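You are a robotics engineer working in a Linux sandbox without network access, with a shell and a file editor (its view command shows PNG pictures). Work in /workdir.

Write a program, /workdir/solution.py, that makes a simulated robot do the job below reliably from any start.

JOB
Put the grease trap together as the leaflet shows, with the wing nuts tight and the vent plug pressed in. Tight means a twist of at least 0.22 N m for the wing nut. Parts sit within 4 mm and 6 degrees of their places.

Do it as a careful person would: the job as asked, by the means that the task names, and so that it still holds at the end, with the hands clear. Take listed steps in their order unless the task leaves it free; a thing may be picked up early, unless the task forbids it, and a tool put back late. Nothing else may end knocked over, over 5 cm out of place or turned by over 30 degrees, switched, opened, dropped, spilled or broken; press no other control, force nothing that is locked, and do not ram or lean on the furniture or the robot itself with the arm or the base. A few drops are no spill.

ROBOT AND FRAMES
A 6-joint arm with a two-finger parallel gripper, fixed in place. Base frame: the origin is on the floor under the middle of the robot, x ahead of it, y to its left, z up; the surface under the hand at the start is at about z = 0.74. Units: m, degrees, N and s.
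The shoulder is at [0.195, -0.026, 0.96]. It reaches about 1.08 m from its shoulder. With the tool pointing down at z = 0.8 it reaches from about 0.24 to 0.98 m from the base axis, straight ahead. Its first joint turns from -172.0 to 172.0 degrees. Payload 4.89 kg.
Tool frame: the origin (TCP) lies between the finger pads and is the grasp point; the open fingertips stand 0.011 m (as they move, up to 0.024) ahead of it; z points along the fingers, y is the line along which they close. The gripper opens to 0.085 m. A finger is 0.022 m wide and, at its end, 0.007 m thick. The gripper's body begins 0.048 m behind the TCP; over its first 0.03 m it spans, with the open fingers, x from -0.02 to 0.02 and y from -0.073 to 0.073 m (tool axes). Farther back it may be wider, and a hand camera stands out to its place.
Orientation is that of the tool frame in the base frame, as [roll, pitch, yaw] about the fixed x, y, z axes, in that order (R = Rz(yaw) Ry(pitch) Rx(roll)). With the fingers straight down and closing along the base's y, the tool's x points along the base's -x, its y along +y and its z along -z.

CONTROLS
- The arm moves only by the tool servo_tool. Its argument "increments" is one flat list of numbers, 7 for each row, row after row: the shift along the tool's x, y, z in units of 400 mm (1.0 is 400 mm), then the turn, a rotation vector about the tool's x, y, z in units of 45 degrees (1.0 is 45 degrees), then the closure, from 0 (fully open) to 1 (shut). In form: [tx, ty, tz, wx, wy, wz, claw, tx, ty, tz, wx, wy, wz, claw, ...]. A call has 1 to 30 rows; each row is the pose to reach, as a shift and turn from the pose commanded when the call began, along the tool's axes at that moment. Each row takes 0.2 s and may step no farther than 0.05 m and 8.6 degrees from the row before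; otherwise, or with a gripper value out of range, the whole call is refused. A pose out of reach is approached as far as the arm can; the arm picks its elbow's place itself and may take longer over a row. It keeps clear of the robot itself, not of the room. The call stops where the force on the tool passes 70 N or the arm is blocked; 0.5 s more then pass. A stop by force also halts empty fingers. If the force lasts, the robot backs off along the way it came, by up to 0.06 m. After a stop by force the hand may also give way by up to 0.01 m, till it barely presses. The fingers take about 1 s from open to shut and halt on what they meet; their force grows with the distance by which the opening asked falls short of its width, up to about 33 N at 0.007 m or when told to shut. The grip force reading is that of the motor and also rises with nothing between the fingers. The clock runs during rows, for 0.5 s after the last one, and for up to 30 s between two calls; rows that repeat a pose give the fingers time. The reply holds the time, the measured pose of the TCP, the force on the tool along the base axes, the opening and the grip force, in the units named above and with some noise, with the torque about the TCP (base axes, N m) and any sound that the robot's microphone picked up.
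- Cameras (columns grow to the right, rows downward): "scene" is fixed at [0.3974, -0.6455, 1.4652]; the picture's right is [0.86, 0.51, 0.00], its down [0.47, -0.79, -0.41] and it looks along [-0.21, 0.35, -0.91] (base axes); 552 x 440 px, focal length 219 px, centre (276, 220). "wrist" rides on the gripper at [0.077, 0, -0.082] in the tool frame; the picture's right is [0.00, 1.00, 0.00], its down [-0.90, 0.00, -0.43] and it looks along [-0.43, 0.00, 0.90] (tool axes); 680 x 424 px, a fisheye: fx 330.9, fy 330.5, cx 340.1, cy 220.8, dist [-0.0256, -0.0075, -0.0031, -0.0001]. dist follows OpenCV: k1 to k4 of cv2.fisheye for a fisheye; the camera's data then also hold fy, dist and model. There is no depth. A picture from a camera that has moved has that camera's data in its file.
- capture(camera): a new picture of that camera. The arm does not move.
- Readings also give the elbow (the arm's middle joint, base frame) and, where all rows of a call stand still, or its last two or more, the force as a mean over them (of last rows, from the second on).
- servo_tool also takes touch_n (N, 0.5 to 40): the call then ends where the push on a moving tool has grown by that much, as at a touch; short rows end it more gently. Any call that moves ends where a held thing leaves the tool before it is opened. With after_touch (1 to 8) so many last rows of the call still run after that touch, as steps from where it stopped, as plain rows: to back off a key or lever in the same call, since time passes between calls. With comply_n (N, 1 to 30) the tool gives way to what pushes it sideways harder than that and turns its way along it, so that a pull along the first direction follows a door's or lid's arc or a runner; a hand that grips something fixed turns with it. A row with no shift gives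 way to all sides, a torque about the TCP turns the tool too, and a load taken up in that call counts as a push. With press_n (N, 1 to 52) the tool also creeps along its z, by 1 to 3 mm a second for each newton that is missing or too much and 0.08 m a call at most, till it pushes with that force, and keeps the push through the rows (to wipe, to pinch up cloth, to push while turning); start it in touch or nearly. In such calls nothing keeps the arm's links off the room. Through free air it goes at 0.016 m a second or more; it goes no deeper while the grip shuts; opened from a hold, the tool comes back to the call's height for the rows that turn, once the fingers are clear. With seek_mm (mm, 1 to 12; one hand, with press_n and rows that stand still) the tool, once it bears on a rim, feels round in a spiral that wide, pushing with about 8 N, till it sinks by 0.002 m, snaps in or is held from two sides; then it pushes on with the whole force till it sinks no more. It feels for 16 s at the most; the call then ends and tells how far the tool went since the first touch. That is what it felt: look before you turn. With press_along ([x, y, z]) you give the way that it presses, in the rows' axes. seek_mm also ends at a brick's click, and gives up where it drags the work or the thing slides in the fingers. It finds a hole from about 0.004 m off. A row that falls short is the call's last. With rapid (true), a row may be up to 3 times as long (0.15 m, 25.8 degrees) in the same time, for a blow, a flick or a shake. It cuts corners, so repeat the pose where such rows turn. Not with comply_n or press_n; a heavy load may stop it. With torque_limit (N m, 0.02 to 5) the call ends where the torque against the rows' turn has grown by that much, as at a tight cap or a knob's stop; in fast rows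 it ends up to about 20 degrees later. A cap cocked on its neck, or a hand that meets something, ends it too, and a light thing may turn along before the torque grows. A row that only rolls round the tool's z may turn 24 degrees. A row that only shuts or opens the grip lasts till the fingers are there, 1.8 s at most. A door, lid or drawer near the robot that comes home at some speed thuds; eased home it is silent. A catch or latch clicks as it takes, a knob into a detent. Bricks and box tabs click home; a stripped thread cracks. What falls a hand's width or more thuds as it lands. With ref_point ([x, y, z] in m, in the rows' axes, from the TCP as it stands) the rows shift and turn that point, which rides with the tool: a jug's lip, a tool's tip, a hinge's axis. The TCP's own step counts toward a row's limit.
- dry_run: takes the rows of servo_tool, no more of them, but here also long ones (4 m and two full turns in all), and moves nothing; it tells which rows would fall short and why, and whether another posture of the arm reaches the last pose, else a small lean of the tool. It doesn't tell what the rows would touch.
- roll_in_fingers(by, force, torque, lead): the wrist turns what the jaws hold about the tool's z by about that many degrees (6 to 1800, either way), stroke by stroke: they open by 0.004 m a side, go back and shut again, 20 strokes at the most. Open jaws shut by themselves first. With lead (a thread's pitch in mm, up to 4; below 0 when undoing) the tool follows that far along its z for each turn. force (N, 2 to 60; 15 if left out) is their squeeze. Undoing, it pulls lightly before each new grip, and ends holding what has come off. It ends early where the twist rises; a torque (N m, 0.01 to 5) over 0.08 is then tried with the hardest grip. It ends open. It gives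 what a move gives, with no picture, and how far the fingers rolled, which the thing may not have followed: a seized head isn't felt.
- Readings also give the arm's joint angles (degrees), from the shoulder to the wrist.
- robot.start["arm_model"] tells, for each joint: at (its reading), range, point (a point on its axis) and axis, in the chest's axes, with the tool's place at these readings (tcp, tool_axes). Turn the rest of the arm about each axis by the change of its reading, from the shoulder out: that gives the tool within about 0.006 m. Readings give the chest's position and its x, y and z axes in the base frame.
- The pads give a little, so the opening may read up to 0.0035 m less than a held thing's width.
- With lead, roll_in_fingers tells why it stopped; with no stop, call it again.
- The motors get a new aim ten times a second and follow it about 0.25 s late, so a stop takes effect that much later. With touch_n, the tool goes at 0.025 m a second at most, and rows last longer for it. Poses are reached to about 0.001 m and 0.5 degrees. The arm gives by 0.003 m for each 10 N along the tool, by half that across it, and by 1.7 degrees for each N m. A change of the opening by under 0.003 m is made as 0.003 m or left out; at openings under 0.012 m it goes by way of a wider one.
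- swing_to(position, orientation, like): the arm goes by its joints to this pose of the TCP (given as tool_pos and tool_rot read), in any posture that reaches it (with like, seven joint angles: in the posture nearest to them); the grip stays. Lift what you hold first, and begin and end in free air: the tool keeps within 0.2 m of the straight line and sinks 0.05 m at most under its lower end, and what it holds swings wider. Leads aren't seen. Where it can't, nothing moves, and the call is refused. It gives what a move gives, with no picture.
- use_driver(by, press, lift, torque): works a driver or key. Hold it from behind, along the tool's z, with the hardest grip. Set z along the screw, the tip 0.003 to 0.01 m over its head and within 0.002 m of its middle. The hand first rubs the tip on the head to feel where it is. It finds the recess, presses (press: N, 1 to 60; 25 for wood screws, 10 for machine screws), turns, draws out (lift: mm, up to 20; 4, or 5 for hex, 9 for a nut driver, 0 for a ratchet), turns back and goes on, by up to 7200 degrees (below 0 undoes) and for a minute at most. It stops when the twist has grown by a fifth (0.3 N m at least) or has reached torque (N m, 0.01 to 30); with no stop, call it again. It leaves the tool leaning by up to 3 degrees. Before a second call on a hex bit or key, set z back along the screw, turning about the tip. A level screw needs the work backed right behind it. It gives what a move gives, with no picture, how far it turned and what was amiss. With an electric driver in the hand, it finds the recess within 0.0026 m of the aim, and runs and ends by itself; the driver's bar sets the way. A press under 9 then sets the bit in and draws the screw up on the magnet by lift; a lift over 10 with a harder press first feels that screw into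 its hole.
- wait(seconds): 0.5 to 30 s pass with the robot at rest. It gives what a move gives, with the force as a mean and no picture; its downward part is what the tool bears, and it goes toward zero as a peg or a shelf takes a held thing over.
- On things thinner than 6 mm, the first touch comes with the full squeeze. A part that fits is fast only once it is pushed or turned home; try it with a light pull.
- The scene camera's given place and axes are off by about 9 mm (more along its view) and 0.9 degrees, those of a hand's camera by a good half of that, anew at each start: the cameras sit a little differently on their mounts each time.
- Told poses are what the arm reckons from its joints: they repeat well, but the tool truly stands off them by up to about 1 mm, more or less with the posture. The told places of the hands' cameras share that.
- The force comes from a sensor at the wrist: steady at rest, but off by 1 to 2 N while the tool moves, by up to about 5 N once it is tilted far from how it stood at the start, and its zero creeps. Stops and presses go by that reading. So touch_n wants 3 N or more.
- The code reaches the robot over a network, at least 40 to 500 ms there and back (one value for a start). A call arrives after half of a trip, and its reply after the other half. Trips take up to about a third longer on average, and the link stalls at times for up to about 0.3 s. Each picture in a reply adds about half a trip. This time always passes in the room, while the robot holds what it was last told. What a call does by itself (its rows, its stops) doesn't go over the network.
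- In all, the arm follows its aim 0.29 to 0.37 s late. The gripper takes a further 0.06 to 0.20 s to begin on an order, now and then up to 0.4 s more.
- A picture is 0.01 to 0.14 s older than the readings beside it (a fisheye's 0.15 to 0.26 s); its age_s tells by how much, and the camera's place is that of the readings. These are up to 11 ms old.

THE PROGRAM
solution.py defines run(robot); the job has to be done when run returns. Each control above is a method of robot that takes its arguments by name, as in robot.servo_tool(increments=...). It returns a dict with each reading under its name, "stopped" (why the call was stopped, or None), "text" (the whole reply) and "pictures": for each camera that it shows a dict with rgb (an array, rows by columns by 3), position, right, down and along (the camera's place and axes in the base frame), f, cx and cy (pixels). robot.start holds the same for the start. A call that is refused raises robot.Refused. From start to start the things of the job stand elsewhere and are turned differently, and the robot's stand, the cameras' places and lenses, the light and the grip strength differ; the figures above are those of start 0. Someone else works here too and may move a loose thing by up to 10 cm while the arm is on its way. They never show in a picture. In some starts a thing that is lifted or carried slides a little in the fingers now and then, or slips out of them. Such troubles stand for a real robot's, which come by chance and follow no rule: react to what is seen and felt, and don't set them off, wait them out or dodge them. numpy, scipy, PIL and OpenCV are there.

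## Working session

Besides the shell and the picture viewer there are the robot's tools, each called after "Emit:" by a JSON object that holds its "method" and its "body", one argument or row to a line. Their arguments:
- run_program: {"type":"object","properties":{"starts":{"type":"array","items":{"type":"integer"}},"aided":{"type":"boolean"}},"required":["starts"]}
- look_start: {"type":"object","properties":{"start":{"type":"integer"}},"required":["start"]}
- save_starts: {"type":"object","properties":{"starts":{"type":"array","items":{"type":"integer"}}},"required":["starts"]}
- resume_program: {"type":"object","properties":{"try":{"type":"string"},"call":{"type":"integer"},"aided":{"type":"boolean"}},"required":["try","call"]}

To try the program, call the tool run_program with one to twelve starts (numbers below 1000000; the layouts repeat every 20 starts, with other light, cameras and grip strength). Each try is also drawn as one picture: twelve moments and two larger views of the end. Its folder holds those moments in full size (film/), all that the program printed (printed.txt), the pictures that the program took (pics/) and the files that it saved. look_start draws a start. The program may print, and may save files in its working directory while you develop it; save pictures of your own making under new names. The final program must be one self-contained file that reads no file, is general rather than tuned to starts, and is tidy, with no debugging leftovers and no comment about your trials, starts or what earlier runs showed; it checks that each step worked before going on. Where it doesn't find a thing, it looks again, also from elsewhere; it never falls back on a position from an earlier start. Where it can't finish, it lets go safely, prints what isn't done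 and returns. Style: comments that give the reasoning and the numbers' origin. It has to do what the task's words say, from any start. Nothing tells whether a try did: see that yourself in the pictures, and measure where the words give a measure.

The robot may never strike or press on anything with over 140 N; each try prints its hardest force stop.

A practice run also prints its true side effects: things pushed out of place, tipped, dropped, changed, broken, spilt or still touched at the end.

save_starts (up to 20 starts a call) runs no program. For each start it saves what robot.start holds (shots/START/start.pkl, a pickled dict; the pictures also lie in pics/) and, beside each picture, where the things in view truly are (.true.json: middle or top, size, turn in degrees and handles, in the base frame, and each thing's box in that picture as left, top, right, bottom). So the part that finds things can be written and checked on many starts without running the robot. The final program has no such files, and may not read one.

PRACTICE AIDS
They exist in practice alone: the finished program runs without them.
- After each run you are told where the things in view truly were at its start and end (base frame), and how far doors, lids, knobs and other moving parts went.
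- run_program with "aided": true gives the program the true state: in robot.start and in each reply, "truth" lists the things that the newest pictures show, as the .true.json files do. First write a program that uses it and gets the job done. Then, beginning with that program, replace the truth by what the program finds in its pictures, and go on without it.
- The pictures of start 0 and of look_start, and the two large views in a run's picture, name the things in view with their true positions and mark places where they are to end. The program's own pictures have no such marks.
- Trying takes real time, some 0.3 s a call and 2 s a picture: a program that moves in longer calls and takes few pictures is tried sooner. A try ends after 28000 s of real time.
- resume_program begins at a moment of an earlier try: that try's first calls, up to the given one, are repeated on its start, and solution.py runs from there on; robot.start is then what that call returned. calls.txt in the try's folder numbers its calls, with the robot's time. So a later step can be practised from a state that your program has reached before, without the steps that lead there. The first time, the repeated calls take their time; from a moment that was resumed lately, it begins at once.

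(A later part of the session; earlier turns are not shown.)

```bash
cd /workdir/dev; cat p1_geom.py p3_things.py p4_arm.py
```

```text
import copy
from itertools import combinations, product

import cv2
import numpy as np
from scipy.fft import fft2, ifft2, next_fast_len
from scipy.ndimage import map_coordinates
from scipy.spatial.transform import Rotation

MM = 0.001
UP = np.array([0.0, 0.0, 1.0])


# ----------------------------------------------------------------------------------------------
# Poses and shapes
# ----------------------------------------------------------------------------------------------

def turn(x=0.0, y=0.0, z=0.0):
    """Rotation matrix from degrees about the fixed x, y and z axes, in that order."""
    return Rotation.from_euler("xyz", [x, y, z], degrees=True).as_matrix()


def spin(vector):
    """Rotation matrix from a rotation vector in radians."""
    return cv2.Rodrigues(np.asarray(vector, float))[0]


def spin_of(matrix):
    return Rotation.from_matrix(matrix).as_rotvec()


def wrap(angle, period=360.0):
    return (angle + period / 2) % period - period / 2


def unit(vector):
    return vector / (np.linalg.norm(vector, axis=-1, keepdims=True) + 1e-12)


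class Pose:
    """A place and an orientation. a * b chains two poses; pose(points) maps points out of it."""

    def __init__(self, p=(0, 0, 0), R=None):
        self.p = np.array(p, float)
        self.R = np.eye(3) if R is None else np.array(R, float)

    def __call__(self, points):
        return np.asarray(points, float) @ self.R.T + self.p

    def __mul__(self, other):
        return Pose(self(other.p), self.R @ other.R)

    def inverse(self):
        return Pose(-self.p @ self.R, self.R.T)

    def shifted(self, by):
        return Pose(self.p + by, self.R)

    def raised(self, by):
        return self.shifted(UP * by)

    def turned(self, degrees):
        """Turned about its own z."""
        return Pose(self.p, self.R @ turn(z=degrees))

    def at_height(self, z):
        return Pose([self.p[0], self.p[1], z], self.R)

    @property
    def yaw(self):
        return np.degrees(np.arctan2(self.R[1, 0], self.R[0, 0]))

    @property
    def tilt(self):
        return np.degrees(np.arccos(min(1.0, abs(self.R[2, 2]))))


def upright(p, yaw=0.0):
    return Pose(p, turn(z=yaw))


def box(x, y, z):
    """Corners of a box, from (low, high) in mm along each axis."""
    return np.array([(a, b, c) for a in x for b in y for c in z], float) * MM


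def drum(radius, z, sides=24):
    """Corners of an upright cylinder, from its radius and (low, high) in mm."""
    a = np.arange(sides) * 2 * np.pi / sides
    return np.array([(radius * np.cos(t), radius * np.sin(t), h) for h in z for t in a]) * MM


class Edges:
    """Points along edges, with their directions. Outlines run counter-clockwise seen from above;
    sign is +1 where the outside is the brighter side, -1 where it is darker, 0 where it may be either."""

    def __init__(self, points, along, sign):
        self.points, self.along = np.reshape(points, (-1, 3)), np.reshape(along, (-1, 3))
        self.sign = np.broadcast_to(sign, len(self.points)).astype(float)

    def __add__(self, other):
        return Edges(np.vstack([self.points, other.points]), np.vstack([self.along, other.along]),
                     np.r_[self.sign, other.sign])

    def where(self, keep):
        return Edges(self.points[keep], self.along[keep], self.sign[keep])


NO_EDGES = Edges([], [], 0)


def line(a, b, sign, step):
    count = max(1, int(round(np.linalg.norm(b - a) / step)))
    share = (np.arange(count) + 0.5) / count
    return Edges(a + share[:, None] * (b - a), np.tile(unit(b - a), (count, 1)), sign)


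def rectangle(half_x, half_y, z, sign, step=4):
    corners = np.array([(half_x, -half_y, z), (half_x, half_y, z), (-half_x, half_y, z), (-half_x, -half_y, z)]) * MM
    return sum((line(corners[i - 1], corners[i], sign, step * MM) for i in range(4)), NO_EDGES)


def circle(x, y, z, radius, sign, count=32):
    a = np.arange(count) * 2 * np.pi / count
    points = np.c_[x + radius * np.cos(a), y + radius * np.sin(a), np.full(count, z)] * MM
    return Edges(points, np.c_[-np.sin(a), np.cos(a), 0 * a], sign)


def blocked(eye, points, boxes, margin):
    """Whether the sight line from eye to each point passes through one of the axis-parallel boxes."""
    ray = points - eye
    ray = np.where(np.abs(ray) < 1e-9, 1e-9, ray)
    hit = np.zeros(len(points), bool)
    for corners in boxes:
        a, b = (corners.min(0) - margin - eye) / ray, (corners.max(0) + margin - eye) / ray
        enter, leave = np.minimum(a, b).max(1), np.maximum(a, b).min(1)
        hit |= (enter < leave) & (enter < 1) & (leave > 0)
    return hit


# ----------------------------------------------------------------------------------------------
# The hand and the arm's reach
# ----------------------------------------------------------------------------------------------

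FULL_OPENING = 0.085
HAND_CAMERA = np.array([0.077, 0.0, -0.082])       # place and axis in the tool frame, from the data sheet
CAMERA_AXIS = np.array([-0.43, 0.0, 0.903])
FINGERS_DOWN = np.diag([-1.0, 1.0, -1.0])


def hand_rotation(yaw, pitch=0.0, roll=0.0):
    """Fingers down, with the hand camera looking toward yaw; at a pitch of -25 it looks straight down."""
    return turn(roll, 0, yaw) @ turn(y=-pitch) @ FINGERS_DOWN


def hand_yaw(R):
    return np.degrees(np.arctan2(-R[0, 1], R[1, 1]))


def finger_reach(opening):
    """How far the fingertips stand ahead of the TCP. They swing on 57 mm links, which gives
    the data sheet's 11 mm when open and 24 mm when shut."""
    return np.sqrt(0.0572 ** 2 - (opening / 2 - 0.0049) ** 2) - 0.0328


def finger_boxes(opening):
    """Pads, finger backs and knuckles as boxes in the tool frame."""
    y, tip = opening / 2 / MM, finger_reach(opening) / MM
    one = [box((-11, 11), (y, y + 7.5), (tip - 38, tip)),
           box((-8, 8), (y + 7, y + 13), (tip - 38, tip - 16)),
           box((-19, 19), (y - 1, y + 18), (tip - 62, tip - 37)),
           box((-14, 14), (y + 10, y + 33), (tip - 62, tip - 30)),
           box((-20, 20), (min(y - 1, 12), max(y + 33, 65)), (-100, -36 - 0.1 * y))]
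    return one + [corners * [1, -1, 1] for corners in one]


def hand_points(opening):
    """Points along the hand's outer edges, 6 mm apart: fingers, round body, the block on its back, camera."""
    points = [drum(39, np.arange(-150, -60, 10))]
    for corners in finger_boxes(opening) + [box((-60, -30), (-22, 22), (-120, -70)), box((30, 104), (-25, 25), (-125, -66))]:
        points.append(corners)
        points += [line(a, b, 0, 6 * MM).points for a, b in combinations(corners, 2) if (a != b).sum() == 1]
    return np.vstack(points)


def gap(points, pose, corners):
    """The least distance from the points to the block under a thing's top (negative inside it)."""
    local = pose.inverse()(points)
    out = np.maximum(local - corners.max(0), (corners.min(0) - local) * [1, 1, 0] - UP)
    return (np.linalg.norm(np.maximum(out, 0), axis=1) + np.minimum(out.max(1), 0)).min()


# The arm, from its model: the first joint's axis at shoulder height, the wrist's offsets and,
# a little short of the 0.817 m of the straight arm, the farthest that the wrist is asked to go.
SHOULDER = np.array([0.06, 0.0, 0.96])
WRIST_BACK, WRIST_SIDE, WRIST_OUT = 0.242, 0.134, 0.100
STRETCH = 0.803
WRIST_RANGE = 168      # the last joint stops at 175 degrees


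def posture(hand):
    """For a pose of the tool: how far the arm is stretched, its heading, and the last joint's angle."""
    x, y, z = hand.R.T
    wrist = hand.p - WRIST_BACK * z - SHOULDER
    heading = np.arctan2(wrist[1], wrist[0]) - np.arcsin(min(1.0, WRIST_SIDE / np.hypot(*wrist[:2])))
    left = np.array([-np.sin(heading), np.cos(heading), 0])
    out = unit(np.cross(z, left))
    stretch = np.linalg.norm(wrist - WRIST_OUT * out - WRIST_SIDE * left)
    return stretch, np.degrees(heading), np.degrees(np.arctan2(out @ y, -out @ x))


def wrist_angle(hand):
    return posture(hand)[2]


def within_reach(hand):
    """The pose, drawn in toward the robot as far as need be."""
    for _ in range(3):
        stretch, heading, _ = posture(hand)
        hand = hand.shifted(turn(z=heading) @ [min(0.0, STRETCH - stretch), 0, 0])
    return hand


def viewpoint(target, distance, yaw, pitch):
    """A pose from which the hand camera looks at the target, with the yaw eased off the wrist's stop."""
    for _ in range(2):
        R = hand_rotation(yaw, pitch)
        hand = Pose(target - R @ (HAND_CAMERA + distance * CAMERA_AXIS), R)
        angle = wrist_angle(hand)
        yaw += angle - np.clip(angle, 5 - WRIST_RANGE, WRIST_RANGE - 5)
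    return hand


# ----------------------------------------------------------------------------------------------
# The kit. Sizes are in mm, measured on the parts; each frame has z up and its origin on the top face.
# ----------------------------------------------------------------------------------------------

TABLE = 0.740
TRAY = TABLE + 4 * MM


class Thing:
    """solids: its convex pieces. marks: edges of its top side that show in brightness. paint: its
    colour, if its contour shows by that. period: the turn after which it looks the same (0: round).
    cues: the level outlines to search for, each with its channel."""

    def __init__(self, name, solids, marks=NO_EDGES, paint=None, period=360, cues=None):
        self.name, self.solids, self.marks, self.paint, self.period = name, solids, marks, paint, period
        self.cues = cues or [(marks, "grey")]
        self.corners = np.vstack(solids)
        self.height = -self.corners[:, 2].min()
        self.top = self.corners[:, 2].max()
        self.size = np.abs(self.corners[:, :2]).max()

    def outlines(self, view, pose):
        found = [(self.marks, "grey")] if len(self.marks.points) else []
        if self.paint:
            found.append((silhouette(view, pose, self.solids, min(3 * MM, self.size / 10)), self.paint))
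        return found


class Part(Thing):
    """A thing that is put in. The fingers close along its y."""

    def handled(self, width, opening, grip_z, rim, slack=16, push=8, stand=None, leeway=(6, 6, 3, 0, 0, 6), doubt=0.6):
        """width: what the fingers close on; opening: theirs around it; grip_z: the fingertips' level.
        rim: the level, in the tank's frame, at which its foot meets the narrowest place. slack: how
        far from its seat it may seem to be when it is let go. push: the newtons that seat it. stand: its origin's
        height over a tray. leeway: how far off a guess of its pose may be (mm along, degrees about
        its axes). doubt: a fit with less support than this is not the part."""
        self.width, self.opening, self.grip_z, self.rim, self.slack = np.array([width, opening, grip_z, rim, slack]) * MM
        self.level = TRAY + (self.height if stand is None else stand * MM)
        self.leeway = (*leeway[:5], leeway[5] if self.period else 0)
        self.push, self.doubt = push, doubt
        return self

    def grasp(self, pitch=0, roll=0):
        """The tool's pose in the part's frame. A leaning hand turns about a point 7 mm up the pads."""
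        R = hand_rotation(0, pitch, roll)
        return Pose(UP * (self.grip_z + 7 * MM) - R[:, 2] * (finger_reach(self.width) - 7 * MM), R)


class Held:
    """A part as the hand camera sees it between the fingers. It can only slide in the pads' plane,
    so of its contour only what runs across that plane is telling."""

    def __init__(self, part):
        self.part = part

    def outlines(self, view, pose):
        part = self.part
        if part is LID:      # its ends lie outside the picture
            return part.outlines(view, pose)
        contour = silhouette(view, pose, part.solids, min(MM, part.width / 8))
        ends = contour.where(np.abs(contour.along[:, 1]) > 0.6)
        return [(ends, part.paint) if part.paint else (Edges(ends.points, ends.along, 0), "grey"), (part.marks, "grey")]


def baffle(colour):
    top_edge = line(np.array([-53.5, 0, 0]) * MM, np.array([53.5, 0, 0]) * MM, 0, 3 * MM)
    corner = line(np.array([-53.5, 1, 0]) * MM, np.array([-53.5, -1, 0]) * MM, 0, 0.4 * MM)
    part = Part(colour + " baffle", [box((-53.5, 53.5), (-1.5, 1.5), (-95, 0))], corner, colour, 180, [(top_edge, colour)])
    return part.handled(3, 20, -21, rim=0, leeway=(6, 6, 1, 2, 0, 6))


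def tube(name, head, bore, head_height, shank, height, paint=None):
    rings = circle(0, 0, 0, head, -1) + circle(0, 0, 0, bore, 1)
    cues = [(rings, "grey")] + ([(circle(0, 0, 0, head, -1), paint)] if paint else [])
    return Part(name, [drum(head, (-head_height, 0)), drum(shank, (-height, -head_height))], rings, paint, 0, cues)


def wing(side):
    outline = [(5, -9), (15.5, -5), (18, 6), (14, 10), (6, 0)]
    return np.array([(side * x, y, z) for x, z in outline for y in (-1.8, 1.8)]) * MM


def at(x, y, z, yaw=0):
    return upright(np.array([x, y, z]) * MM, yaw)


# The tank's origin is in the middle of the gasket's top, 113 mm over the table; x points to the outlet.
TANK_TOP = TABLE + 113 * MM
STUD_TOP, LID_TOP = 19, 3.5
STUDS = [(138, 48), (-138, -48), (138, -48), (-138, 48)]      # crosswise, so that the lid is drawn down evenly
GASKET = rectangle(131, 64, 0, 1)
WALLS = [box((-152, 152), (56 * s, 72 * s), (-113, 0)) for s in (1, -1)]
WALLS += [box((123 * s, 152 * s), (-72, 72), (-113, 0)) for s in (1, -1)]
WALLS += [box((x - 3, x + 3), (y - 3, y + 3), (0, STUD_TOP)) for x, y in STUDS]
TANK = Thing("tank", WALLS, GASKET, period=180, cues=[(GASKET + rectangle(148, 72, 0, 0, 8), "grey")])
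# Only the cup's ring, which is off the middle, tells the empty tank's ends apart.
CUP_RING = Thing("cup ring", WALLS, circle(36, 0, -33.5, 29.5, 0, 48) + circle(36, 0, -33.5, 25.5, 0, 48))

BAFFLES = BLUE, YELLOW, GREEN = baffle("blue"), baffle("yellow"), baffle("green")
BASKET = Part("strainer basket", [box((-28, 28), (-28, 28), (-90, 0))],
              rectangle(28, 28, 0, -1) + rectangle(26, 26, 0, 1), None, 90,
              [(rectangle(29, 29, 0, -1) + rectangle(25, 25, 0, 1), "grey")]).handled(56, 70, -15, rim=-55, doubt=0.7)
CUP = tube("skimming cup", 27.5, 21.3, 20, 23.5, 65, "orange").handled(55, 70, -14, rim=-30)
INLET = tube("inlet pipe", 18, 10.6, 24, 13.5, 54).handled(35, 50, -17, rim=-30, doubt=0.7)
OUTLET = tube("outlet pipe", 18, 10.6, 24, 13.5, 84).handled(35, 50, -17, rim=-30, doubt=0.7)

# The lid's origin is in the middle of its plate; x points to the vent. It may lie aslant on its tray's rails.
VENT = Thing("vent", [drum(11.5, (0, 8))], circle(85, 0, 8, 7.1, 1, 24))
PLATE = rectangle(148, 72, 0, 0, 6)
LID = Part("lid", [box((-148, 148), (-72, 72), (-3, 0)), box((-43, 43), (-8, 8), (20, 31))],
           sum((circle(x, y, 0, 4.1, 1, 10) for x, y in STUDS), PLATE), None, 180, [(PLATE + rectangle(43, 8, 29, 1), "grey")])
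LID.handled(16, 35, 12, rim=STUD_TOP, slack=4, stand=9, leeway=(6, 6, 5, 4, 4, 4), doubt=0.55)

# A nut's origin is on top of its hub, with x along the wings, which rise 10 mm above it. Held by the
# hub, it stays in line with the tool, and once the hub slips the pads drive the wings.
NUT = Part("wing nut", [drum(6.5, (-11, 0), 16), wing(1), wing(-1)], circle(0, 0, 0, 3.3, 1, 14), "brass", 180,
           [(rectangle(18, 3, 0, -1, 2) + circle(0, 0, 0, 6.5, -1, 16), "brass")])
NUT.handled(13, 30, -7, rim=STUD_TOP, slack=3.5, stand=10, leeway=(5, 5, 3, 0, 0, 15), doubt=0.46)
PITCH, THREAD = 1 * MM, 7 * MM      # the thread's lead, and the nut's way on it down to the lid
WINGS = 46 * MM                     # the opening at which the fingers swing past the wings
PLUG = Part("vent plug", [drum(12, (-14, 0)), drum(6.5, (-24, -14))], NO_EDGES, "red", 0, [(circle(0, 0, 0, 12, -1), "red")])
PLUG.handled(24, 44, -9, rim=STUD_TOP, slack=2, push=28, stand=26)      # push fits take 24 N at most

# The leaflet's steps 2 to 8, with each part's seat in the tank's frame. Within a step the nearer
# part on the tray comes first. A nut's seat is where it rests on the start of the thread.
STEPS = [(YELLOW, at(-3, 0, -8.5, 90)), (GREEN, at(75, 0, -8.5, 90)), (BLUE, at(-75, 0, -8.5, 90)),
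         (BASKET, at(-39, 0, -13.5)), (CUP, at(36, 0, -13)), (OUTLET, at(102, 0, -9.5)), (INLET, at(-102, 0, -9.5)),
         (LID, at(0, 0, LID_TOP)), *[(NUT, at(x, y, 21)) for x, y in STUDS], (PLUG, at(85, 0, 26))]


# ----------------------------------------------------------------------------------------------
# Moving
# ----------------------------------------------------------------------------------------------

TOUCH = 5      # newtons; the sensor is off by up to 2 while the tool moves


class Trouble(Exception):
    """A step didn't work."""


def spread(mm, degrees):
    """The covariance of a pose's shift and turn."""
    return np.diag(np.r_[np.broadcast_to(mm, 3) * MM, np.radians([degrees] * 3)] ** 2)


class Arm:
    """Moves the tool to poses in the base frame and keeps the latest readings."""

    def __init__(self, robot):
        self.robot, self.mount = robot, np.zeros(6)
        self.note(robot.start)
        self.lens = self.pose.inverse() * View(robot.start["pictures"]["wrist"]).told
        # Rows count from the commanded pose. That isn't told, so it is estimated; doubt is its covariance.
        self.aim, self.doubt = self.pose, spread(0.5, 0.2)
        self.claw = float(np.clip(1 - self.opening / FULL_OPENING, 0, 1))

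    def note(self, reply):
        self.reply = reply
        self.pose = Pose(reply["tool_pos"], turn(*reply["tool_rot"]))
        self.opening = reply["gripper_width"]
        self.twist = reply["moment"][2]

    def send(self, poses, claws=None, **options):
        """Runs through the poses, 30 rows a call. Returns why it stopped early, or None."""
        claws = claws or [self.claw] * len(poses)
        for first in range(0, len(poses), 30):
            start, rows = self.aim, []
            for pose, self.claw in zip(poses[first:first + 30], claws[first:]):
                step = start.inverse() * pose
                rows += [*step.p / 0.4, *np.degrees(spin_of(step.R)) / 45, self.claw]
            self.note(self.robot.servo_tool(increments=[float(v) for v in rows], **options))
            stopped = self.reply["stopped"]
            if "seek_mm" in options or (stopped and "row's line" not in self.reply["text"]):
                # The command is reset to where the tool was at the stop, which it may have left since.
                self.aim, self.doubt = self.pose, spread(3, 3)
            elif stopped or "press_n" in options:
                self.aim, self.doubt = pose.at_height(self.pose.p[2]), self.doubt + spread((0.5, 0.5, 3), 0)
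            else:
                self.aim = pose
            lever = np.eye(6)      # an error in the turn becomes one in place as the tool travels
            lever[:3, 3:] = np.cross(np.eye(3), self.aim.p - start.p).T
            self.doubt = lever @ self.doubt @ lever.T
            if stopped:
                return stopped
        if not options and len(poses) > 1 and poses[-1] is poses[-2]:
            self.learn()
        return None

    def learn(self):
        """A Kalman step: at rest the tool stands within about 0.6 mm and 0.3 degrees of the command."""
        gain = self.doubt @ np.linalg.inv(self.doubt + spread(0.6, 0.3))
        fix = gain @ np.r_[self.pose.p - self.aim.p, spin_of(self.pose.R @ self.aim.R.T)]
        self.aim = Pose(self.aim.p + fix[:3], spin(fix[3:]) @ self.aim.R)
        self.doubt = self.doubt - gain @ self.doubt

    def path(self, goals, step=0.04, start=None):
        """Rows along straight lines through the goals, with a half step at both ends of each leg."""
        start = start or self.aim
        poses = [start]
        for goal in goals:
            shift, rotation = goal.p - start.p, spin_of(goal.R @ start.R.T)
            count = int(np.ceil(max(np.linalg.norm(shift) / step, np.degrees(np.linalg.norm(rotation)) / 8) - 1e-6))
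            shares = np.r_[(np.arange(count) + 0.5) / count, 1] if count > 1 else [1] * count
            for share in shares:
                pose = within_reach(Pose(start.p + share * shift, spin(share * rotation) @ start.R))
                if np.linalg.norm(pose.p - poses[-1].p) > 0.049:
                    poses.append(Pose((pose.p + poses[-1].p) / 2, pose.R))
                poses.append(pose)
            start = goal
        return poses[1:] or poses

    def run(self, poses, claws=None):
        """Through free air, where any stop is a trouble."""
        stopped = self.send(poses, claws)
        if stopped:
            raise Trouble(f"the arm was stopped: {stopped}")

    def move(self, *goals, step=0.04):
        poses = self.path(goals, step)
        self.run(poses + poses[-1:] * 2)

    def travel(self, goal, height, opening=None):
        """Up to the height, across and down to the goal. The hand turns in the sense that doesn't take
        the last joint past its stop, and the fingers move to the opening only up there, in free air."""
        start = self.aim
        (_, heading, angle), (_, end_heading, end_angle) = posture(start), posture(goal)
        yaw, end_yaw = hand_yaw(start.R), hand_yaw(goal.R)
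        sweep = angle - end_angle + wrap(end_heading - heading)
        sweep += wrap(end_yaw - yaw - sweep)
        lean, end_lean = turn(z=-yaw) @ start.R, turn(z=-end_yaw) @ goal.R
        a, b = start.at_height(max(start.p[2], height)), goal.at_height(max(goal.p[2], height))
        legs = int(abs(sweep) // 120) + 1
        way = [Pose(a.p + s * (b.p - a.p), turn(z=yaw + s * sweep) @ spin(s * spin_of(end_lean @ lean.T)) @ lean)
               for s in np.arange(1, legs + 1) / legs]
        over = self.path([a, *way])
        down = self.path([goal], start=over[-1])
        claw = self.claw if opening is None else 1 - opening / FULL_OPENING
        self.run(over + over[-1:] + down + down[-1:] * 2, [self.claw] * len(over) + [claw] * (len(down) + 3))

    def lower(self, to, step=3 * MM):
        """Straight down to a height; says whether it ended early, at a touch. The stop comes 0.3 s
        late and the arm gives 0.3 mm a newton, so at 3 mm a row the force peaks near 20 N."""
        return self.send(self.path([self.aim.at_height(to)], step), touch_n=TOUCH) is not None

    def press(self, force, rows=8, **options):
        self.send([self.aim] * rows, press_n=force, press_along=[float(v) for v in -UP @ self.aim.R], **options)

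    def grip(self, opening):
        self.send([self.aim] * 2, [1 - opening / FULL_OPENING] * 2)

    def settle(self, goal, point=(0, 0, 0)):
        """Goes to the goal and trims the command till a point that rides with the tool is where the
        goal puts it. The joints stick a little, so misses under 0.6 mm can't be trimmed away."""
        self.move(goal)
        for _ in range(2):
            miss, twist = goal(point) - self.pose(point), spin_of(goal.R @ self.pose.R.T)
            askew = np.linalg.norm(twist) > np.radians(0.5)
            if np.linalg.norm(miss[:2]) < 0.6 * MM and not askew:
                break
            R = spin(0.6 * twist * askew) @ self.aim.R
            self.move(Pose(self.aim(point) + 0.7 * miss - R @ point, R))

    def look(self, camera="wrist"):
        return self.view(self.robot.capture(camera=camera), camera)

    def view(self, reply, camera):
        picture = reply["pictures"][camera]
        if camera != "wrist":
            return View(picture)
        self.pose = View(picture).told * self.lens.inverse()      # the tool may have crept since its last reading
        return View(picture, self.mount, self.pose, self.opening)
```

```bash
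cd /workdir/dev; cat p5_find.py x1.py dbg.py
```

```text
# ----------------------------------------------------------------------------------------------
# Finding things
# ----------------------------------------------------------------------------------------------

ROUGH, FINE = (8, 5, 3, 2), (4, 3, 2)      # search widths in pixels, round by round
CLEAR = 0.93                               # at this height the empty hand passes over the finished trap
MOVED = 0.13                               # how far around its last place a thing is looked for first


def apart(a, b):
    return np.linalg.norm(a.p[:2] - b.p[:2])


def best_of(fits):
    return max(fits, key=lambda fit: fit.support, default=None)


def facing(views, pose, mark):
    """The pose or its half turn, whichever clearly shows the mark; None if neither does."""
    poses = pose, pose.turned(180)
    a, b = (fit_edges(views, mark, p, (1.5, 1.5, 1.5, 0, 0, 0), (3, 2)).support for p in poses)
    _say('facing', mark.name, round(a, 2), round(b, 2))  #DBG
    return poses[int(b > a)] if abs(a - b) > 0.17 else None


def matches(views, part, middle, span, most=4):
    """The places within span of middle at which the views show the part, best first."""
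    poses = candidates(views, part, np.r_[middle[:2], part.level], span, most)
    fits = [fit_edges(views, part, pose, part.leeway, FINE) for pose in poses]
    _say('matches', part.name, [(_ps(f.pose), round(f.support, 2), f.count) for f in fits if f.support > 0.4])  #DBG
    found = []
    for fit in sorted(fits, key=lambda fit: -fit.support):
        if fit.support > part.doubt and fit.count > 20 and all(apart(fit.pose, pose) > 12 * MM for pose in found):
            found.append(fit.pose)
    return found


def gasket_in(view, middle, span):
    """The tank as a single view of an uncorrected camera shows it, which leaves its height in doubt."""
    return best_of(fit_edges([view], TANK, pose, (10, 10, 15, 0, 0, 3), ROUGH) for rise in (-18, -9, 0, 9, 18)
                   for pose in candidates([view], TANK, np.r_[middle[:2], TANK_TOP + rise * MM], span, 1))


class Bench:
    """Knows where the tank and the loose parts are, and looks for them."""

    def __init__(self, arm):
        self.arm = arm
        self.tank = None
        self.landmark = TANK, Pose()      # what the tank is followed by, and where that is in its frame
        self.fitted = []                  # (part, seat) of what is in the tank
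        self.places = {}                  # part: where loose ones were last seen

    def look_at(self, target, distance, yaw, pitch):
        self.arm.travel(viewpoint(target, distance, yaw, pitch), CLEAR, FULL_OPENING)
        return self.arm.look()

    def heading(self):
        return np.degrees(np.arctan2(*(self.tank.p - SHOULDER)[1::-1]))

    def from_above(self):
        return viewpoint(self.tank.p + turn(z=self.heading()) @ [0.06, 0, 0], 0.36, self.heading(), -15)

    def look_over(self, ahead, left, across):
        """A view of the bench at a place relative to the tank. The fingers hide the picture's far part,
        so the camera aims 80 mm beyond the middle of what it is to show."""
        yaw = self.heading() + across
        middle = self.tank.p + turn(z=self.heading()) @ [ahead, left, -0.07]
        return self.look_at(middle + turn(z=yaw) @ [0.08, 0, 0], 0.42, yaw, -5)

    def find_tank(self):
        """Looks in the latest pictures, then all round from higher up, and confirms each sighting from
        above. The hand only turns on the spot for that, since nothing is known yet about the walls."""
        arm = self.arm
        views = [arm.view(arm.robot.start, camera) for camera in ("scene", "wrist")]
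        for angle in (0, 80, 160, -80, -160, None):
            fit = best_of(fit for view in views for pose in candidates([view], TANK, np.array([0.4, 0, TANK_TOP]), 0.8, 2)
                          if (fit := fit_edges([view], TANK, pose, (10, 10, 15, 0, 0, 3), (3, 2, 2))).count > 140)
            _say('tank?', fit and (_ps(fit.pose), round(fit.support, 2), fit.count))  #DBG
            if fit and fit.support > 0.87:
                self.tank = fit.pose.at_height(TANK_TOP)
                arm.travel(self.from_above(), CLEAR, FULL_OPENING)
                view = arm.look()
                fit = gasket_in(view, self.tank.p, MOVED)
                _say('tank above', fit and (_ps(fit.pose), round(fit.support, 2), fit.count))  #DBG
                if fit and fit.support > 0.75:
                    self.tank = fit.pose.at_height(TANK_TOP)
                    return view
            if angle is not None:
                high = Pose([*arm.aim.p[:2], 1.15], hand_rotation(posture(arm.aim)[1] - angle, 10))
                arm.travel(high, 1.15, FULL_OPENING)
                views = [arm.look("scene"), arm.look()]
        raise Trouble("the tank wasn't found")

    def survey(self):
        """Takes an overview and corrects the hand camera's mount on the tank: views from opposite
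        sides, near and far, only agree on the gasket's place once the mount is right."""
        mount = self.arm.mount
        for _ in range(3):
            mount[:] = 0
            views = [self.find_tank(), self.look_over(0.03, 0.3, 0), self.look_over(0.03, 0.3, 90)]
            yaw = self.heading() + 90 + wrap(self.tank.yaw - self.heading(), 180)
            near = [self.look_at(self.tank.p, 0.2, yaw + half, -22) for half in (0, 180)]
            views += near + [self.look_over(0.03, -0.3, -90), self.look_over(0.03, -0.3, 0)]
            a, b = (gasket_in(view, self.tank.p, MOVED) for view in near)
            if not (a and b):
                continue
            # The mount's error shifts the two opposite views oppositely, so their mean is a good first guess.
            tank = a.pose.shifted((b.pose.p - a.pose.p) / 2).at_height(TANK_TOP)
            mount[:3] = (tank.p - a.pose.p) @ near[0].camera.R
            for seen in near, views:
                fit = fit_edges(seen, TANK, tank, (10, 10, 0.1, 0, 0, 3), (8, 6, 4, 3, 2), calibrate=True)
                tank = fit.pose.at_height(TANK_TOP)
            _say('tank', _ps(fit.pose), round(fit.support, 2), fit.count, list(mount.round(5)))  #DBG
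            self.tank = facing(near, tank, CUP_RING)
            if fit.support > 0.9 and self.tank:
                for part in dict(STEPS):
                    self.note_places(part, views)
                return
        raise Trouble("the tank couldn't be measured")

    def follow_tank(self, view):
        """Brings the tank's pose up to date; says whether the view showed it. A tank that was pushed
        along its length still fits its long edges, so other places are always tried as well."""
        thing, offset = self.landmark
        expected = self.tank * offset
        fit = fit_edges([view], thing, expected, (2, 2, 0, 0, 0, 0.5), FINE)
        other = best_of(fit_edges([view], thing, pose, (6, 6, 0, 0, 0, 3), FINE)
                        for pose in candidates([view], thing, expected.p, MOVED, 2))
        _say('follow', _ps(expected.inverse() * fit.pose), round(fit.support, 2), fit.count, other and (_ps(expected.inverse() * other.pose), round(other.support, 2), other.count))  #DBG
        if other and other.count > 50 and other.support > max(fit.support + 0.08, 0.75):
            fit = other
        elif fit.count < 40 or fit.support < 0.6:
            return False
        pose = upright(fit.pose.p, expected.yaw + wrap(fit.pose.yaw - expected.yaw, 180))
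        self.tank = pose * offset.inverse()
        return True

    def over_tank(self, pose):
        return gap(pose.p[None], self.tank, TANK.corners + UP) < 0

    def note_places(self, part, views):
        poses = matches(views, part, self.tank.p, 0.62, 12 if part is NUT else 4)
        self.places[part] = [pose for pose in poses if not self.over_tank(pose)][:4 if part is NUT else 1]

    def place_of(self, part):
        """Where such a part was last seen. If nowhere, the bench is searched side by side, each from two directions."""
        for ahead, left in (0.03, 0.3), (0.03, -0.3), (-0.15, 0.12), (-0.15, -0.12), (0.1, 0):
            if not self.places[part]:
                self.note_places(part, [self.look_over(ahead, left, across) for across in (0, np.copysign(90, left))])
        if not self.places[part]:
            raise Trouble(f"no {part.name} was found")
        return self.places[part][0]

    def forget(self, part, pose):
        self.places[part] = [place for place in self.places[part] if apart(place, pose) > 20 * MM]

    def obstacles(self, but=None):
        """All that is known to stand on the bench, as (pose, corners), less what is at the place but."""
        things = [(TANK, self.tank)] + [(part, self.tank * seat) for part, seat in self.fitted]
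        things += [(part, pose) for part, poses in self.places.items() for pose in poses
                   if but is None or apart(pose, but) > 12 * MM]
        return [(pose, solid) for thing, pose in things for solid in thing.solids]

_main = run
def run(robot):
    if not [t for t in robot.start['truth'] if 'nut' in t['name'] and abs(t['yaw'] - X1) < 0.5 and t['foot_top_z'][0] < 0.742]: return _main(robot)
    job = Job(robot); arm = job.arm
    def nut(near):
        arm.look(); t = min((t for t in _spy.truth if 'nut' in t['name']), key=lambda t: np.linalg.norm(t['centre'][:2] - near[:2])); return t
    t = [t for t in robot.start['truth'] if 'nut' in t['name'] and t['foot_top_z'][0] < 0.742][0]
    for off, pitch in [(30, 0), (45, 0), (60, 0), (75, 0), (90, 0), (45, -25), (60, -25), (90, -25), (60, 20), (90, 20)]:
        P = upright([*t['centre'][:2], 0.751], t['yaw'])
        hand = min((P.turned(off + h) * NUT.grasp(pitch) for h in (0, 180)), key=lambda h: abs(wrist_angle(h)))
        arm.travel(hand.raised(0.03), 0.93 if off == 30 else 0.81, 0.05); arm.lower(hand.p[2]); arm.grip(0); w = arm.opening
        arm.move(arm.aim.raised(0.03), step=0.005); arm.move(arm.aim.shifted([0.05, 0, 0.03]), arm.aim)
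        u = nut(P.p); _say('EXP', off, pitch, 'w', w, arm.opening, 'rel yaw', wrap(hand_yaw(arm.pose.R) - u['yaw'], 180), 'tilt', u['tilt'], 'off', ((u['centre'] - P.p) @ turn(z=hand_yaw(arm.pose.R)) * 1000).round(0))
        arm.lower(hand.p[2] - 0.002); arm.grip(0.05); arm.move(arm.aim.raised(0.04)); t = nut(P.p); _say('   down', t['centre'], t['tilt'])
X1 = 65.0


import pickle as _pickle, time as _time
class _Spy:
    def __init__(s, robot):
        s.r = robot; s.start = robot.start; s.Refused = robot.Refused; s.n = 0; s.f = open('log.pkl', 'wb'); s.t = open('calls.log', 'w')
        _pickle.dump(('start', {}, robot.start), s.f); s.truth = robot.start.get('truth'); s.t0 = _time.time()
    def __getattr__(s, name):
        def call(**kw):
            try: d = getattr(s.r, name)(**kw)
            except s.Refused as e:
                s.t.write(f'REFUSED {name} {kw} {e}\n'); s.t.flush(); raise
            s.n += 1
            if d.get('truth'): s.truth = d['truth']
            _pickle.dump((name, kw, d), s.f); s.f.flush()
            opts = {k: (v if k != 'press_along' else '') for k, v in kw.items() if k != 'increments'}
            skip = ('clock', 'tool_pos', 'tool_rot', 'ft_force', 'moment', 'gripper_width', 'gripper_force', 'joint angles', 'elbow', 'chest', 'joints allow', 'taken', 'mean force')
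            extra = [l.replace('the force on the tool changed by as much as was asked; the commanded pose now lies on the row\'s line, as far along as the tool got', 'TOUCH') for l in d['text'].split('\n') if not l.startswith(skip)]
            if 'tool_pos' in d:
                s.t.write(f"{s.n} t{d['clock']} r{len(kw.get('increments', []))//7} {opts or ''} p{d['tool_pos']} {d['tool_rot']} F{d.get('mean force', d['ft_force'])} M{d['moment'][2]} w{d['gripper_width']} g{d['gripper_force']} j{d['joint angles'][-1]} {' | '.join(extra)}\n")
            else: s.t.write(f"{s.n} {name} {opts['camera'] if name == 'capture' else ''} real{_time.time() - s.t0:.0f} {' | '.join(extra)}\n")
            s.t.flush()
            return d
        return call
def _say(*a):
    _spy.t.write('# ' + ' '.join(str(x) for x in a).replace('np.float64', '').replace('np.float32', '') + '\n'); _spy.t.flush()
def _ps(P): return '[%.1f %.1f %.1f | %.2f %.2f %.2f]' % (*(P.p * 1000), *Rotation.from_matrix(P.R).as_euler('xyz', degrees=True))
def _truth(part, pose):
    ts = [t for t in _spy.truth or [] if part.name in t['name']]
    if ts:
        c = pose([0, 0, (part.top - part.height) / 2])
        t = min(ts, key=lambda t: np.linalg.norm(t['centre'] - c))
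        _say('   truth-est', ((t['centre'] - c) @ pose.R * 1000).round(0), 'yaw %.0f' % wrap(t['yaw'] - pose.yaw, 90) if part.period else '', 'tilt', t['tilt'], 'est tilt %.0f' % pose.tilt)
_run = run
def run(robot):
    global _spy
    _spy = _Spy(robot)
    _run(_spy)
```

```bash
cd /workdir/dev; cat p6_job.py
```

```text
# ----------------------------------------------------------------------------------------------
# The job
# ----------------------------------------------------------------------------------------------

CARRY = 0.905      # the height of a carried part's foot: 15 mm over the lid's handle on the tank
TIGHT = 0.32       # N m: half as much again as is asked, for the thread's friction and the sensor's error
TRIES = 5


def awkward(hand, points, obstacles, wrist=0):
    """A cost for working at this pose: for lack of room or reach, and for the last joint's way from wrist."""
    stretch, heading, angle = posture(hand.raised(0.03))
    points = hand(points)
    room = min(gap(points, pose, corners) for pose, corners in obstacles) / MM
    # The leaflet and the wall stand behind the kit, so the camera is best kept on the robot's side.
    outward = max(0.0, -np.cos(np.radians(hand_yaw(hand.R) - heading)))
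    return (0.3 * max(0, 15 - room) + 3 * max(0, 5 - room) + 3 * outward + 0.02 * abs(angle - wrist)
            + 10 * max(0, stretch - STRETCH) / MM + 20 * max(0, abs(angle) - WRIST_RANGE + 4))


def rolled(start, degrees, sink=0.0, rate=24):
    """Rows that roll the tool about its z, which tightens for positive degrees, and sink it along z."""
    count = int(np.ceil(abs(degrees) / rate))
    return [start * Pose([0, 0, sink * k / count], turn(z=degrees * k / count)) for k in range(1, count + 1)]


class Job:
    def __init__(self, robot):
        self.arm = Arm(robot)
        self.bench = Bench(self.arm)
        self.part = None           # what is in the hand
        self.held = None           # its pose in the tool frame
        self.gripped = None        # its fit in the hand when it was gripped
        self.bias = None           # from that fit's pose to the true one
        self.origin = None         # where it was taken from

    def plan(self, part, pose, seat):
        """The least awkward way to take the part and put it in: its pose and its seat, each turned
        to suit the hand, and the grasp. The hand leans only where reach or room call for it."""
        points, seat_pose = hand_points(part.opening), self.bench.tank * seat
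        loose, fixed = self.bench.obstacles(but=pose), self.bench.obstacles()
        loose, fixed = ([o for o in group if gap(p.p[None], *o) < 0.2] + group[:1] for group, p in ((loose, pose), (fixed, seat_pose)))
        rolls = (0, 10, -10, 20, -20) if part is NUT else (0,)
        ways = []
        for pitch in 0, 10, -10, -20, -30:
            # In the tank there is room for the fingers only along the seat's y. A nut may go on
            # any way round, best with the wrist wound back for a long first turn.
            step, wrist = (30, -150) if part is NUT else (180, 0)
            put = {j: awkward(seat_pose.turned(j) * part.grasp(pitch), points, fixed, wrist) for j in range(0, 360, step)}
            for k, roll in product(range(0, 360, part.period or 15), rolls):
                j = k if part is LID else min(put, key=put.get)
                grasp = part.grasp(pitch, roll)
                cost = awkward(pose.turned(k) * grasp, points, loose) + put[j] + 0.3 * abs(pitch) + 0.5 * abs(roll)
                ways.append((cost, pose.turned(k), grasp, seat.turned(j)))
        best = min(ways, key=lambda way: way[0])
        _say('plan', part.name, 'cost %.1f' % best[0], 'tilt %.0f' % best[2].tilt, 'j6 %.0f' % wrist_angle(best[1] * best[2]))  #DBG
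        return best[1:]

    def approach(self, part, seat):
        """Brings the open fingers over the part. It is measured from two views at right angles, the
        second from just over it; they agree only if it hasn't been moved in between."""
        arm, bench = self.arm, self.bench
        for _ in range(TRIES):
            place = bench.place_of(part)
            pose, grasp, _ = self.plan(part, place, seat)
            yaw = bench.heading() + wrap(pose.yaw + 90 - bench.heading(), 180)
            far = bench.look_at(place.p, 1.07 - place.p[2], yaw, 0)
            bench.forget(part, place)
            found = [pose for pose in matches([far], part, place.p, MOVED) if not bench.over_tank(pose)]
            if part is LID:
                found = [pose for pose in (facing([far], pose, VENT) for pose in found) if pose]
            if not found:
                continue
            place = min(found, key=lambda pose: apart(pose, place)) if part is NUT else found[0]
            bench.forget(part, place)
            bench.places[part].insert(0, place)
            pose, grasp, turned_seat = self.plan(part, place, seat)
            arm.travel((pose * grasp).raised(part.top - part.grip_z + 15 * MM), CLEAR, part.opening)
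            near = arm.look()
            fit = fit_edges([far, near], part, pose, part.leeway, ROUGH)
            check = fit_edges([near], part, fit.pose, (0, 0, 0, 0, 0, 0), (2,))
            _say('near', _ps(pose), _ps(fit.pose), round(fit.support, 2), fit.count, round(check.support, 2), check.count); _truth(part, fit.pose)  #DBG
            if check.support > part.doubt:
                return fit.pose, grasp, turned_seat
        raise Trouble(f"the {part.name} couldn't be made out from near by")

    def holding(self, part):
        """The pads give, so the opening reads up to 3.5 mm short of the width."""
        return max(0.5 * part.width, part.width - 4 * MM) < self.arm.opening < part.width + 3 * MM

    def take(self, part, pose, grasp):
        """From just over the part: down, shut and up."""
        arm, hand = self.arm, pose * grasp
        arm.move(hand.at_height(arm.aim.p[2]))
        if arm.lower(hand.p[2]) and arm.pose.p[2] > hand.p[2] + 3 * MM:
            raise Trouble(f"the fingers met something on the way down to the {part.name}")
        arm.grip(0)
        if not self.holding(part):
            arm.grip(part.opening)
            raise Trouble(f"the fingers missed the {part.name}")
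        view = arm.look()
        # The pads centre the part and square it up; only in their own plane does it stay as it lay.
        lay = arm.pose.inverse() * pose
        pitch = np.degrees(np.arctan2(-lay.R[0, 2], -lay.R[2, 2]))
        self.part, self.origin = part, pose
        self.held = Pose(lay.p * [1, 0, 1], turn(y=pitch) @ FINGERS_DOWN)
        self.gripped = self.in_hand(view, self.held)
        self.bias = self.gripped.pose.inverse() * self.held
        _say('gripped', _ps(self.bias), round(self.gripped.support, 2)); _truth(part, arm.pose * self.held)  #DBG
        self.bench.forget(part, pose)
        arm.move(arm.aim.raised(20 * MM), step=5 * MM)      # gently out of its holder

    def in_hand(self, view, guess):
        """The held part's pose in the tool frame, as the view shows it. Its weight draws it down between
        the pads, and it may swing there; in a short part that neither shows nor matters."""
        part = self.part
        view = view.behind(finger_boxes(part.width + 4 * MM))      # the camera sees into the gap between the pads
        swing = 3 if max(part.height, part.size) > 40 * MM else 0
        fit = fit_edges([view], Held(part), view.tool * guess, (0, 0.5, 4, 0, swing, 0), (6, 4, 3, 2))
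        fit.pose = view.tool.inverse() * fit.pose
        return fit

    def follow_slide(self, view):
        """Brings the held part's pose up to date. The fit at the moment of gripping tells how well the
        model can match, and its error then is taken off."""
        before = self.held * self.bias.inverse()
        fit = self.in_hand(view, before)
        if fit.support < 0.8 * self.gripped.support:
            slides = product(np.arange(0, -self.part.grip_z + self.part.top, 5 * MM), (0, 4, -4, 8, -8))
            other = best_of(self.in_hand(view, before * Pose([0, 0, -down], turn(y=swing))) for down, swing in slides)
            fit = other if other.support > fit.support + 0.15 else fit
        _say('slide', _ps(self.held.inverse() * fit.pose * self.bias), round(fit.support, 2), fit.count)  #DBG
        if fit.support > 0.6 * self.gripped.support:
            self.held = fit.pose * self.bias
        _truth(self.part, view.tool * self.held)  #DBG

    def tank_shows(self, view):
        return self.bench.follow_tank(view.behind(view.screens + [self.held(self.part.corners)]))

    def carry(self, goal, clearance=0.0):
        """Takes the held part to over the goal."""
        hand = goal * self.held.inverse()
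        hand = hand.raised(CARRY + clearance - goal(self.part.corners)[:, 2].min())
        self.arm.travel(hand, hand.p[2] - clearance)

    def line_up(self, seat):
        """Carries the part to over its seat, with a fresh look at both the tank and the part in the hand."""
        arm, bench, part = self.arm, self.bench, self.part
        for _ in range(TRIES):
            tank = bench.tank
            if part is LID:      # it hides what is under it, so the look is taken from beside the tank
                side = tank.R[:, 1] * np.sign(tank.R[:, 1] @ (SHOULDER - tank.p))
                self.carry((tank * seat).shifted(0.19 * side), 0.05)
            else:
                self.carry(tank * seat)
            view = arm.look()
            self.follow_slide(view)
            if not self.tank_shows(view):
                arm.travel(bench.from_above(), CLEAR)
                if not self.tank_shows(arm.look()):
                    continue
            if apart(tank, bench.tank) < 10 * MM:
                return self.carry(bench.tank * seat)
        raise Trouble("the tank couldn't be made out")

    def put(self, seat, again):
        """Lowers the held part into its seat and lets go."""
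        arm, part = self.arm, self.part
        self.line_up(seat)
        goal = self.bench.tank * seat * self.held.inverse()
        entry = goal.raised(part.rim + 4 * MM - seat.p[2] + part.height)
        if not arm.lower(entry.p[2], 0.02):
            arm.settle(entry, self.held([0, 0, -part.height]))
            arm.lower(goal.p[2] - part.slack - 2 * MM)
        _say('down', _ps(seat.inverse() * self.bench.tank.inverse() * arm.pose * self.held))  #DBG
        # Pushing on a baffle that is caught at one end swings it in the fingers, so a new look comes first.
        if self.holding(part) and arm.pose.p[2] > goal.p[2] + part.slack and (again or part not in BAFFLES):
            arm.press(part.push, seek_mm=5)
            _say('sought', _ps(seat.inverse() * self.bench.tank.inverse() * arm.pose * self.held))  #DBG
        if not self.holding(part) or abs(arm.pose.p[2] - goal.p[2]) > part.slack:
            raise Trouble(f"the {part.name} didn't go into its place")
        arm.grip(part.opening)
        self.part = None

    def feel(self, part, seat):
        """Sets the fingertips on the part's top and pushes it home; returns how far it stands proud."""
        arm, opening = self.arm, max(0.0, part.width - 9 * MM)
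        top = (self.bench.tank * seat).raised(part.top + finger_reach(opening)) * Pose(R=FINGERS_DOWN)
        above = top.raised(15 * MM)
        arm.travel(above, above.p[2], opening)
        if arm.lower(top.p[2] - 6 * MM, 2 * MM) and arm.pose.p[2] > top.p[2] + 1.5 * MM:
            arm.press(part.push)
        proud = arm.pose.p[2] - top.p[2]
        _say('feel', part.name, '%.1f' % (proud * 1000))  #DBG
        return proud

    def check_lid(self, seat):
        """Checks the lid by sight. From now on it hides the gasket, and the tank is followed by it."""
        bench = self.bench
        view = bench.look_at(bench.tank.p, 0.24, bench.heading() + wrap(bench.tank.yaw + 90 - bench.heading(), 180), -15)
        fit = fit_edges([view], LID, bench.tank * seat, (3, 3, 0, 0, 0, 1), ROUGH)
        lid = facing([view], fit.pose, VENT)
        _say('lid', _ps(bench.tank.inverse() * fit.pose), round(fit.support, 2), fit.count)  #DBG
        if not lid or apart(lid, bench.tank) > 3 * MM or abs(wrap(lid.yaw - bench.tank.yaw)) > 3:
            raise Trouble("the lid isn't on as the leaflet shows")
        bench.landmark = LID, bench.tank.inverse() * lid

    def screw_down(self, seat):
        """Runs the nut that rests on its stud down to the lid, half a turn a stroke."""
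        arm = self.arm
        hand = self.bench.tank * seat * NUT.grasp()
        arm.settle(hand)      # a new grip, upright and on the stud's axis
        arm.grip(0)
        if not self.holding(NUT):
            raise Trouble("the wing nut isn't on its stud")
        # A light push during the first turn lets the thread catch.
        arm.press(4, 5)
        turned = WRIST_RANGE - 3 - wrist_angle(arm.aim)
        arm.send(rolled(arm.aim, turned), press_n=4, torque_limit=0.15)
        arm.grip(WINGS)
        whole, hitches = 360 * THREAD / PITCH, 0
        while turned < 1.5 * whole and hitches < 3:
            top = Pose(hand.p - UP * THREAD * min(1, turned / whole), hand_rotation(hand_yaw(arm.aim.R)))
            back = [top] + rolled(top, -180 * (wrist_angle(top) > 180 - WRIST_RANGE))
            sweep = WRIST_RANGE - 3 - wrist_angle(back[-1])
            forth = rolled(back[-1], sweep, PITCH * sweep / 360)
            claws = [1 - WINGS / FULL_OPENING] * (len(back) + 1) + [1] * (len(forth) + 3)
            bound = arm.send(back + back[-1:] * 2 + forth + forth[-1:] * 2, claws, torque_limit=0.12)
            turned += sweep
            if bound:
                _say('bound', round(turned), bound)  #DBG
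                arm.grip(WINGS)
                if turned > 0.7 * whole:      # sooner than that, it can't be the lid
                    return
                hitches += 1
        raise Trouble("the wing nut doesn't run down its thread")

    def tighten(self):
        """Turns in small steps till the twist, read at rest, is enough. It rises by up to 0.025 N m a degree."""
        arm = self.arm
        if wrist_angle(arm.aim) > 20:
            arm.run(rolled(arm.aim, -180))
        idle = arm.twist
        arm.grip(0)
        while (twist := abs(arm.twist - idle)) < TIGHT:
            if wrist_angle(arm.aim) > WRIST_RANGE - 10:
                raise Trouble("the wing nut doesn't get tight")
            rows = rolled(arm.aim, np.clip((TIGHT - twist) / 0.025, 2, 8), rate=6)
            arm.run(rows + rows[-1:] * 2)
        _say('tight %.3f idle %.3f' % (twist, idle))  #DBG
        arm.grip(WINGS)

    def recover(self):
        """After a trouble: straight up, and an empty hand is known to be empty."""
        arm = self.arm
        if self.part and not self.holding(self.part):
            self.bench.places[self.part].insert(0, arm.pose * self.held)
            self.part = None
        if not self.part and arm.claw == 1 and arm.opening > 1.5 * MM:
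            arm.grip(min(FULL_OPENING, arm.opening + 15 * MM))
        arm.send(arm.path([arm.aim.at_height(max(arm.aim.p[2], CLEAR))], 0.01))

    def install(self, part, seat):
        """One step of the leaflet, tried again where it fails."""
        last = None
        for attempt in range(TRIES):
            try:
                if not self.part:
                    pose, grasp, turned_seat = self.approach(part, seat)
                    self.take(part, pose, grasp)
                self.put(turned_seat, attempt > 0)
                if part is NUT:
                    self.screw_down(turned_seat)
                    self.tighten()
                elif abs(self.feel(part, turned_seat)) > 2.5 * MM:
                    raise Trouble(f"the {part.name} isn't seated")
                if part is LID:
                    self.check_lid(seat)
                self.bench.fitted.append((part, seat))
                return
            except Trouble as trouble:
                _say('TROUBLE', trouble)  #DBG
                last = trouble
                self.recover()
        raise last

    def finish(self):
        """Puts back what is still in the hand and leaves the hand open, well over the bench."""
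        arm = self.arm
        if self.part:
            self.carry(self.origin)
            arm.lower((self.origin * self.held.inverse()).p[2] - 6 * MM)
            arm.grip(self.part.opening)
        arm.travel(arm.aim.at_height(max(arm.aim.p[2], 1.02)), 1.02, FULL_OPENING)


def run(robot):
    job = Job(robot)
    try:
        job.bench.survey()
        for part, seat in STEPS:
            job.install(part, seat)
        print("The grease trap is put together.")
    except (Trouble, robot.Refused) as trouble:
        left = ", ".join(part.name for part, _ in STEPS[len(job.bench.fitted):])
        print(f"Stopped, as {trouble}. Not done: {left}.")
    try:
        job.finish()
    except (Trouble, robot.Refused) as trouble:
        print(f"The hand isn't clear, as {trouble}.")
    job.arm.look(); _say('END', [(t['name'], t['centre'], t['foot_top_z'], t['yaw'], t['tilt']) for t in _spy.truth or []])  #DBG
```

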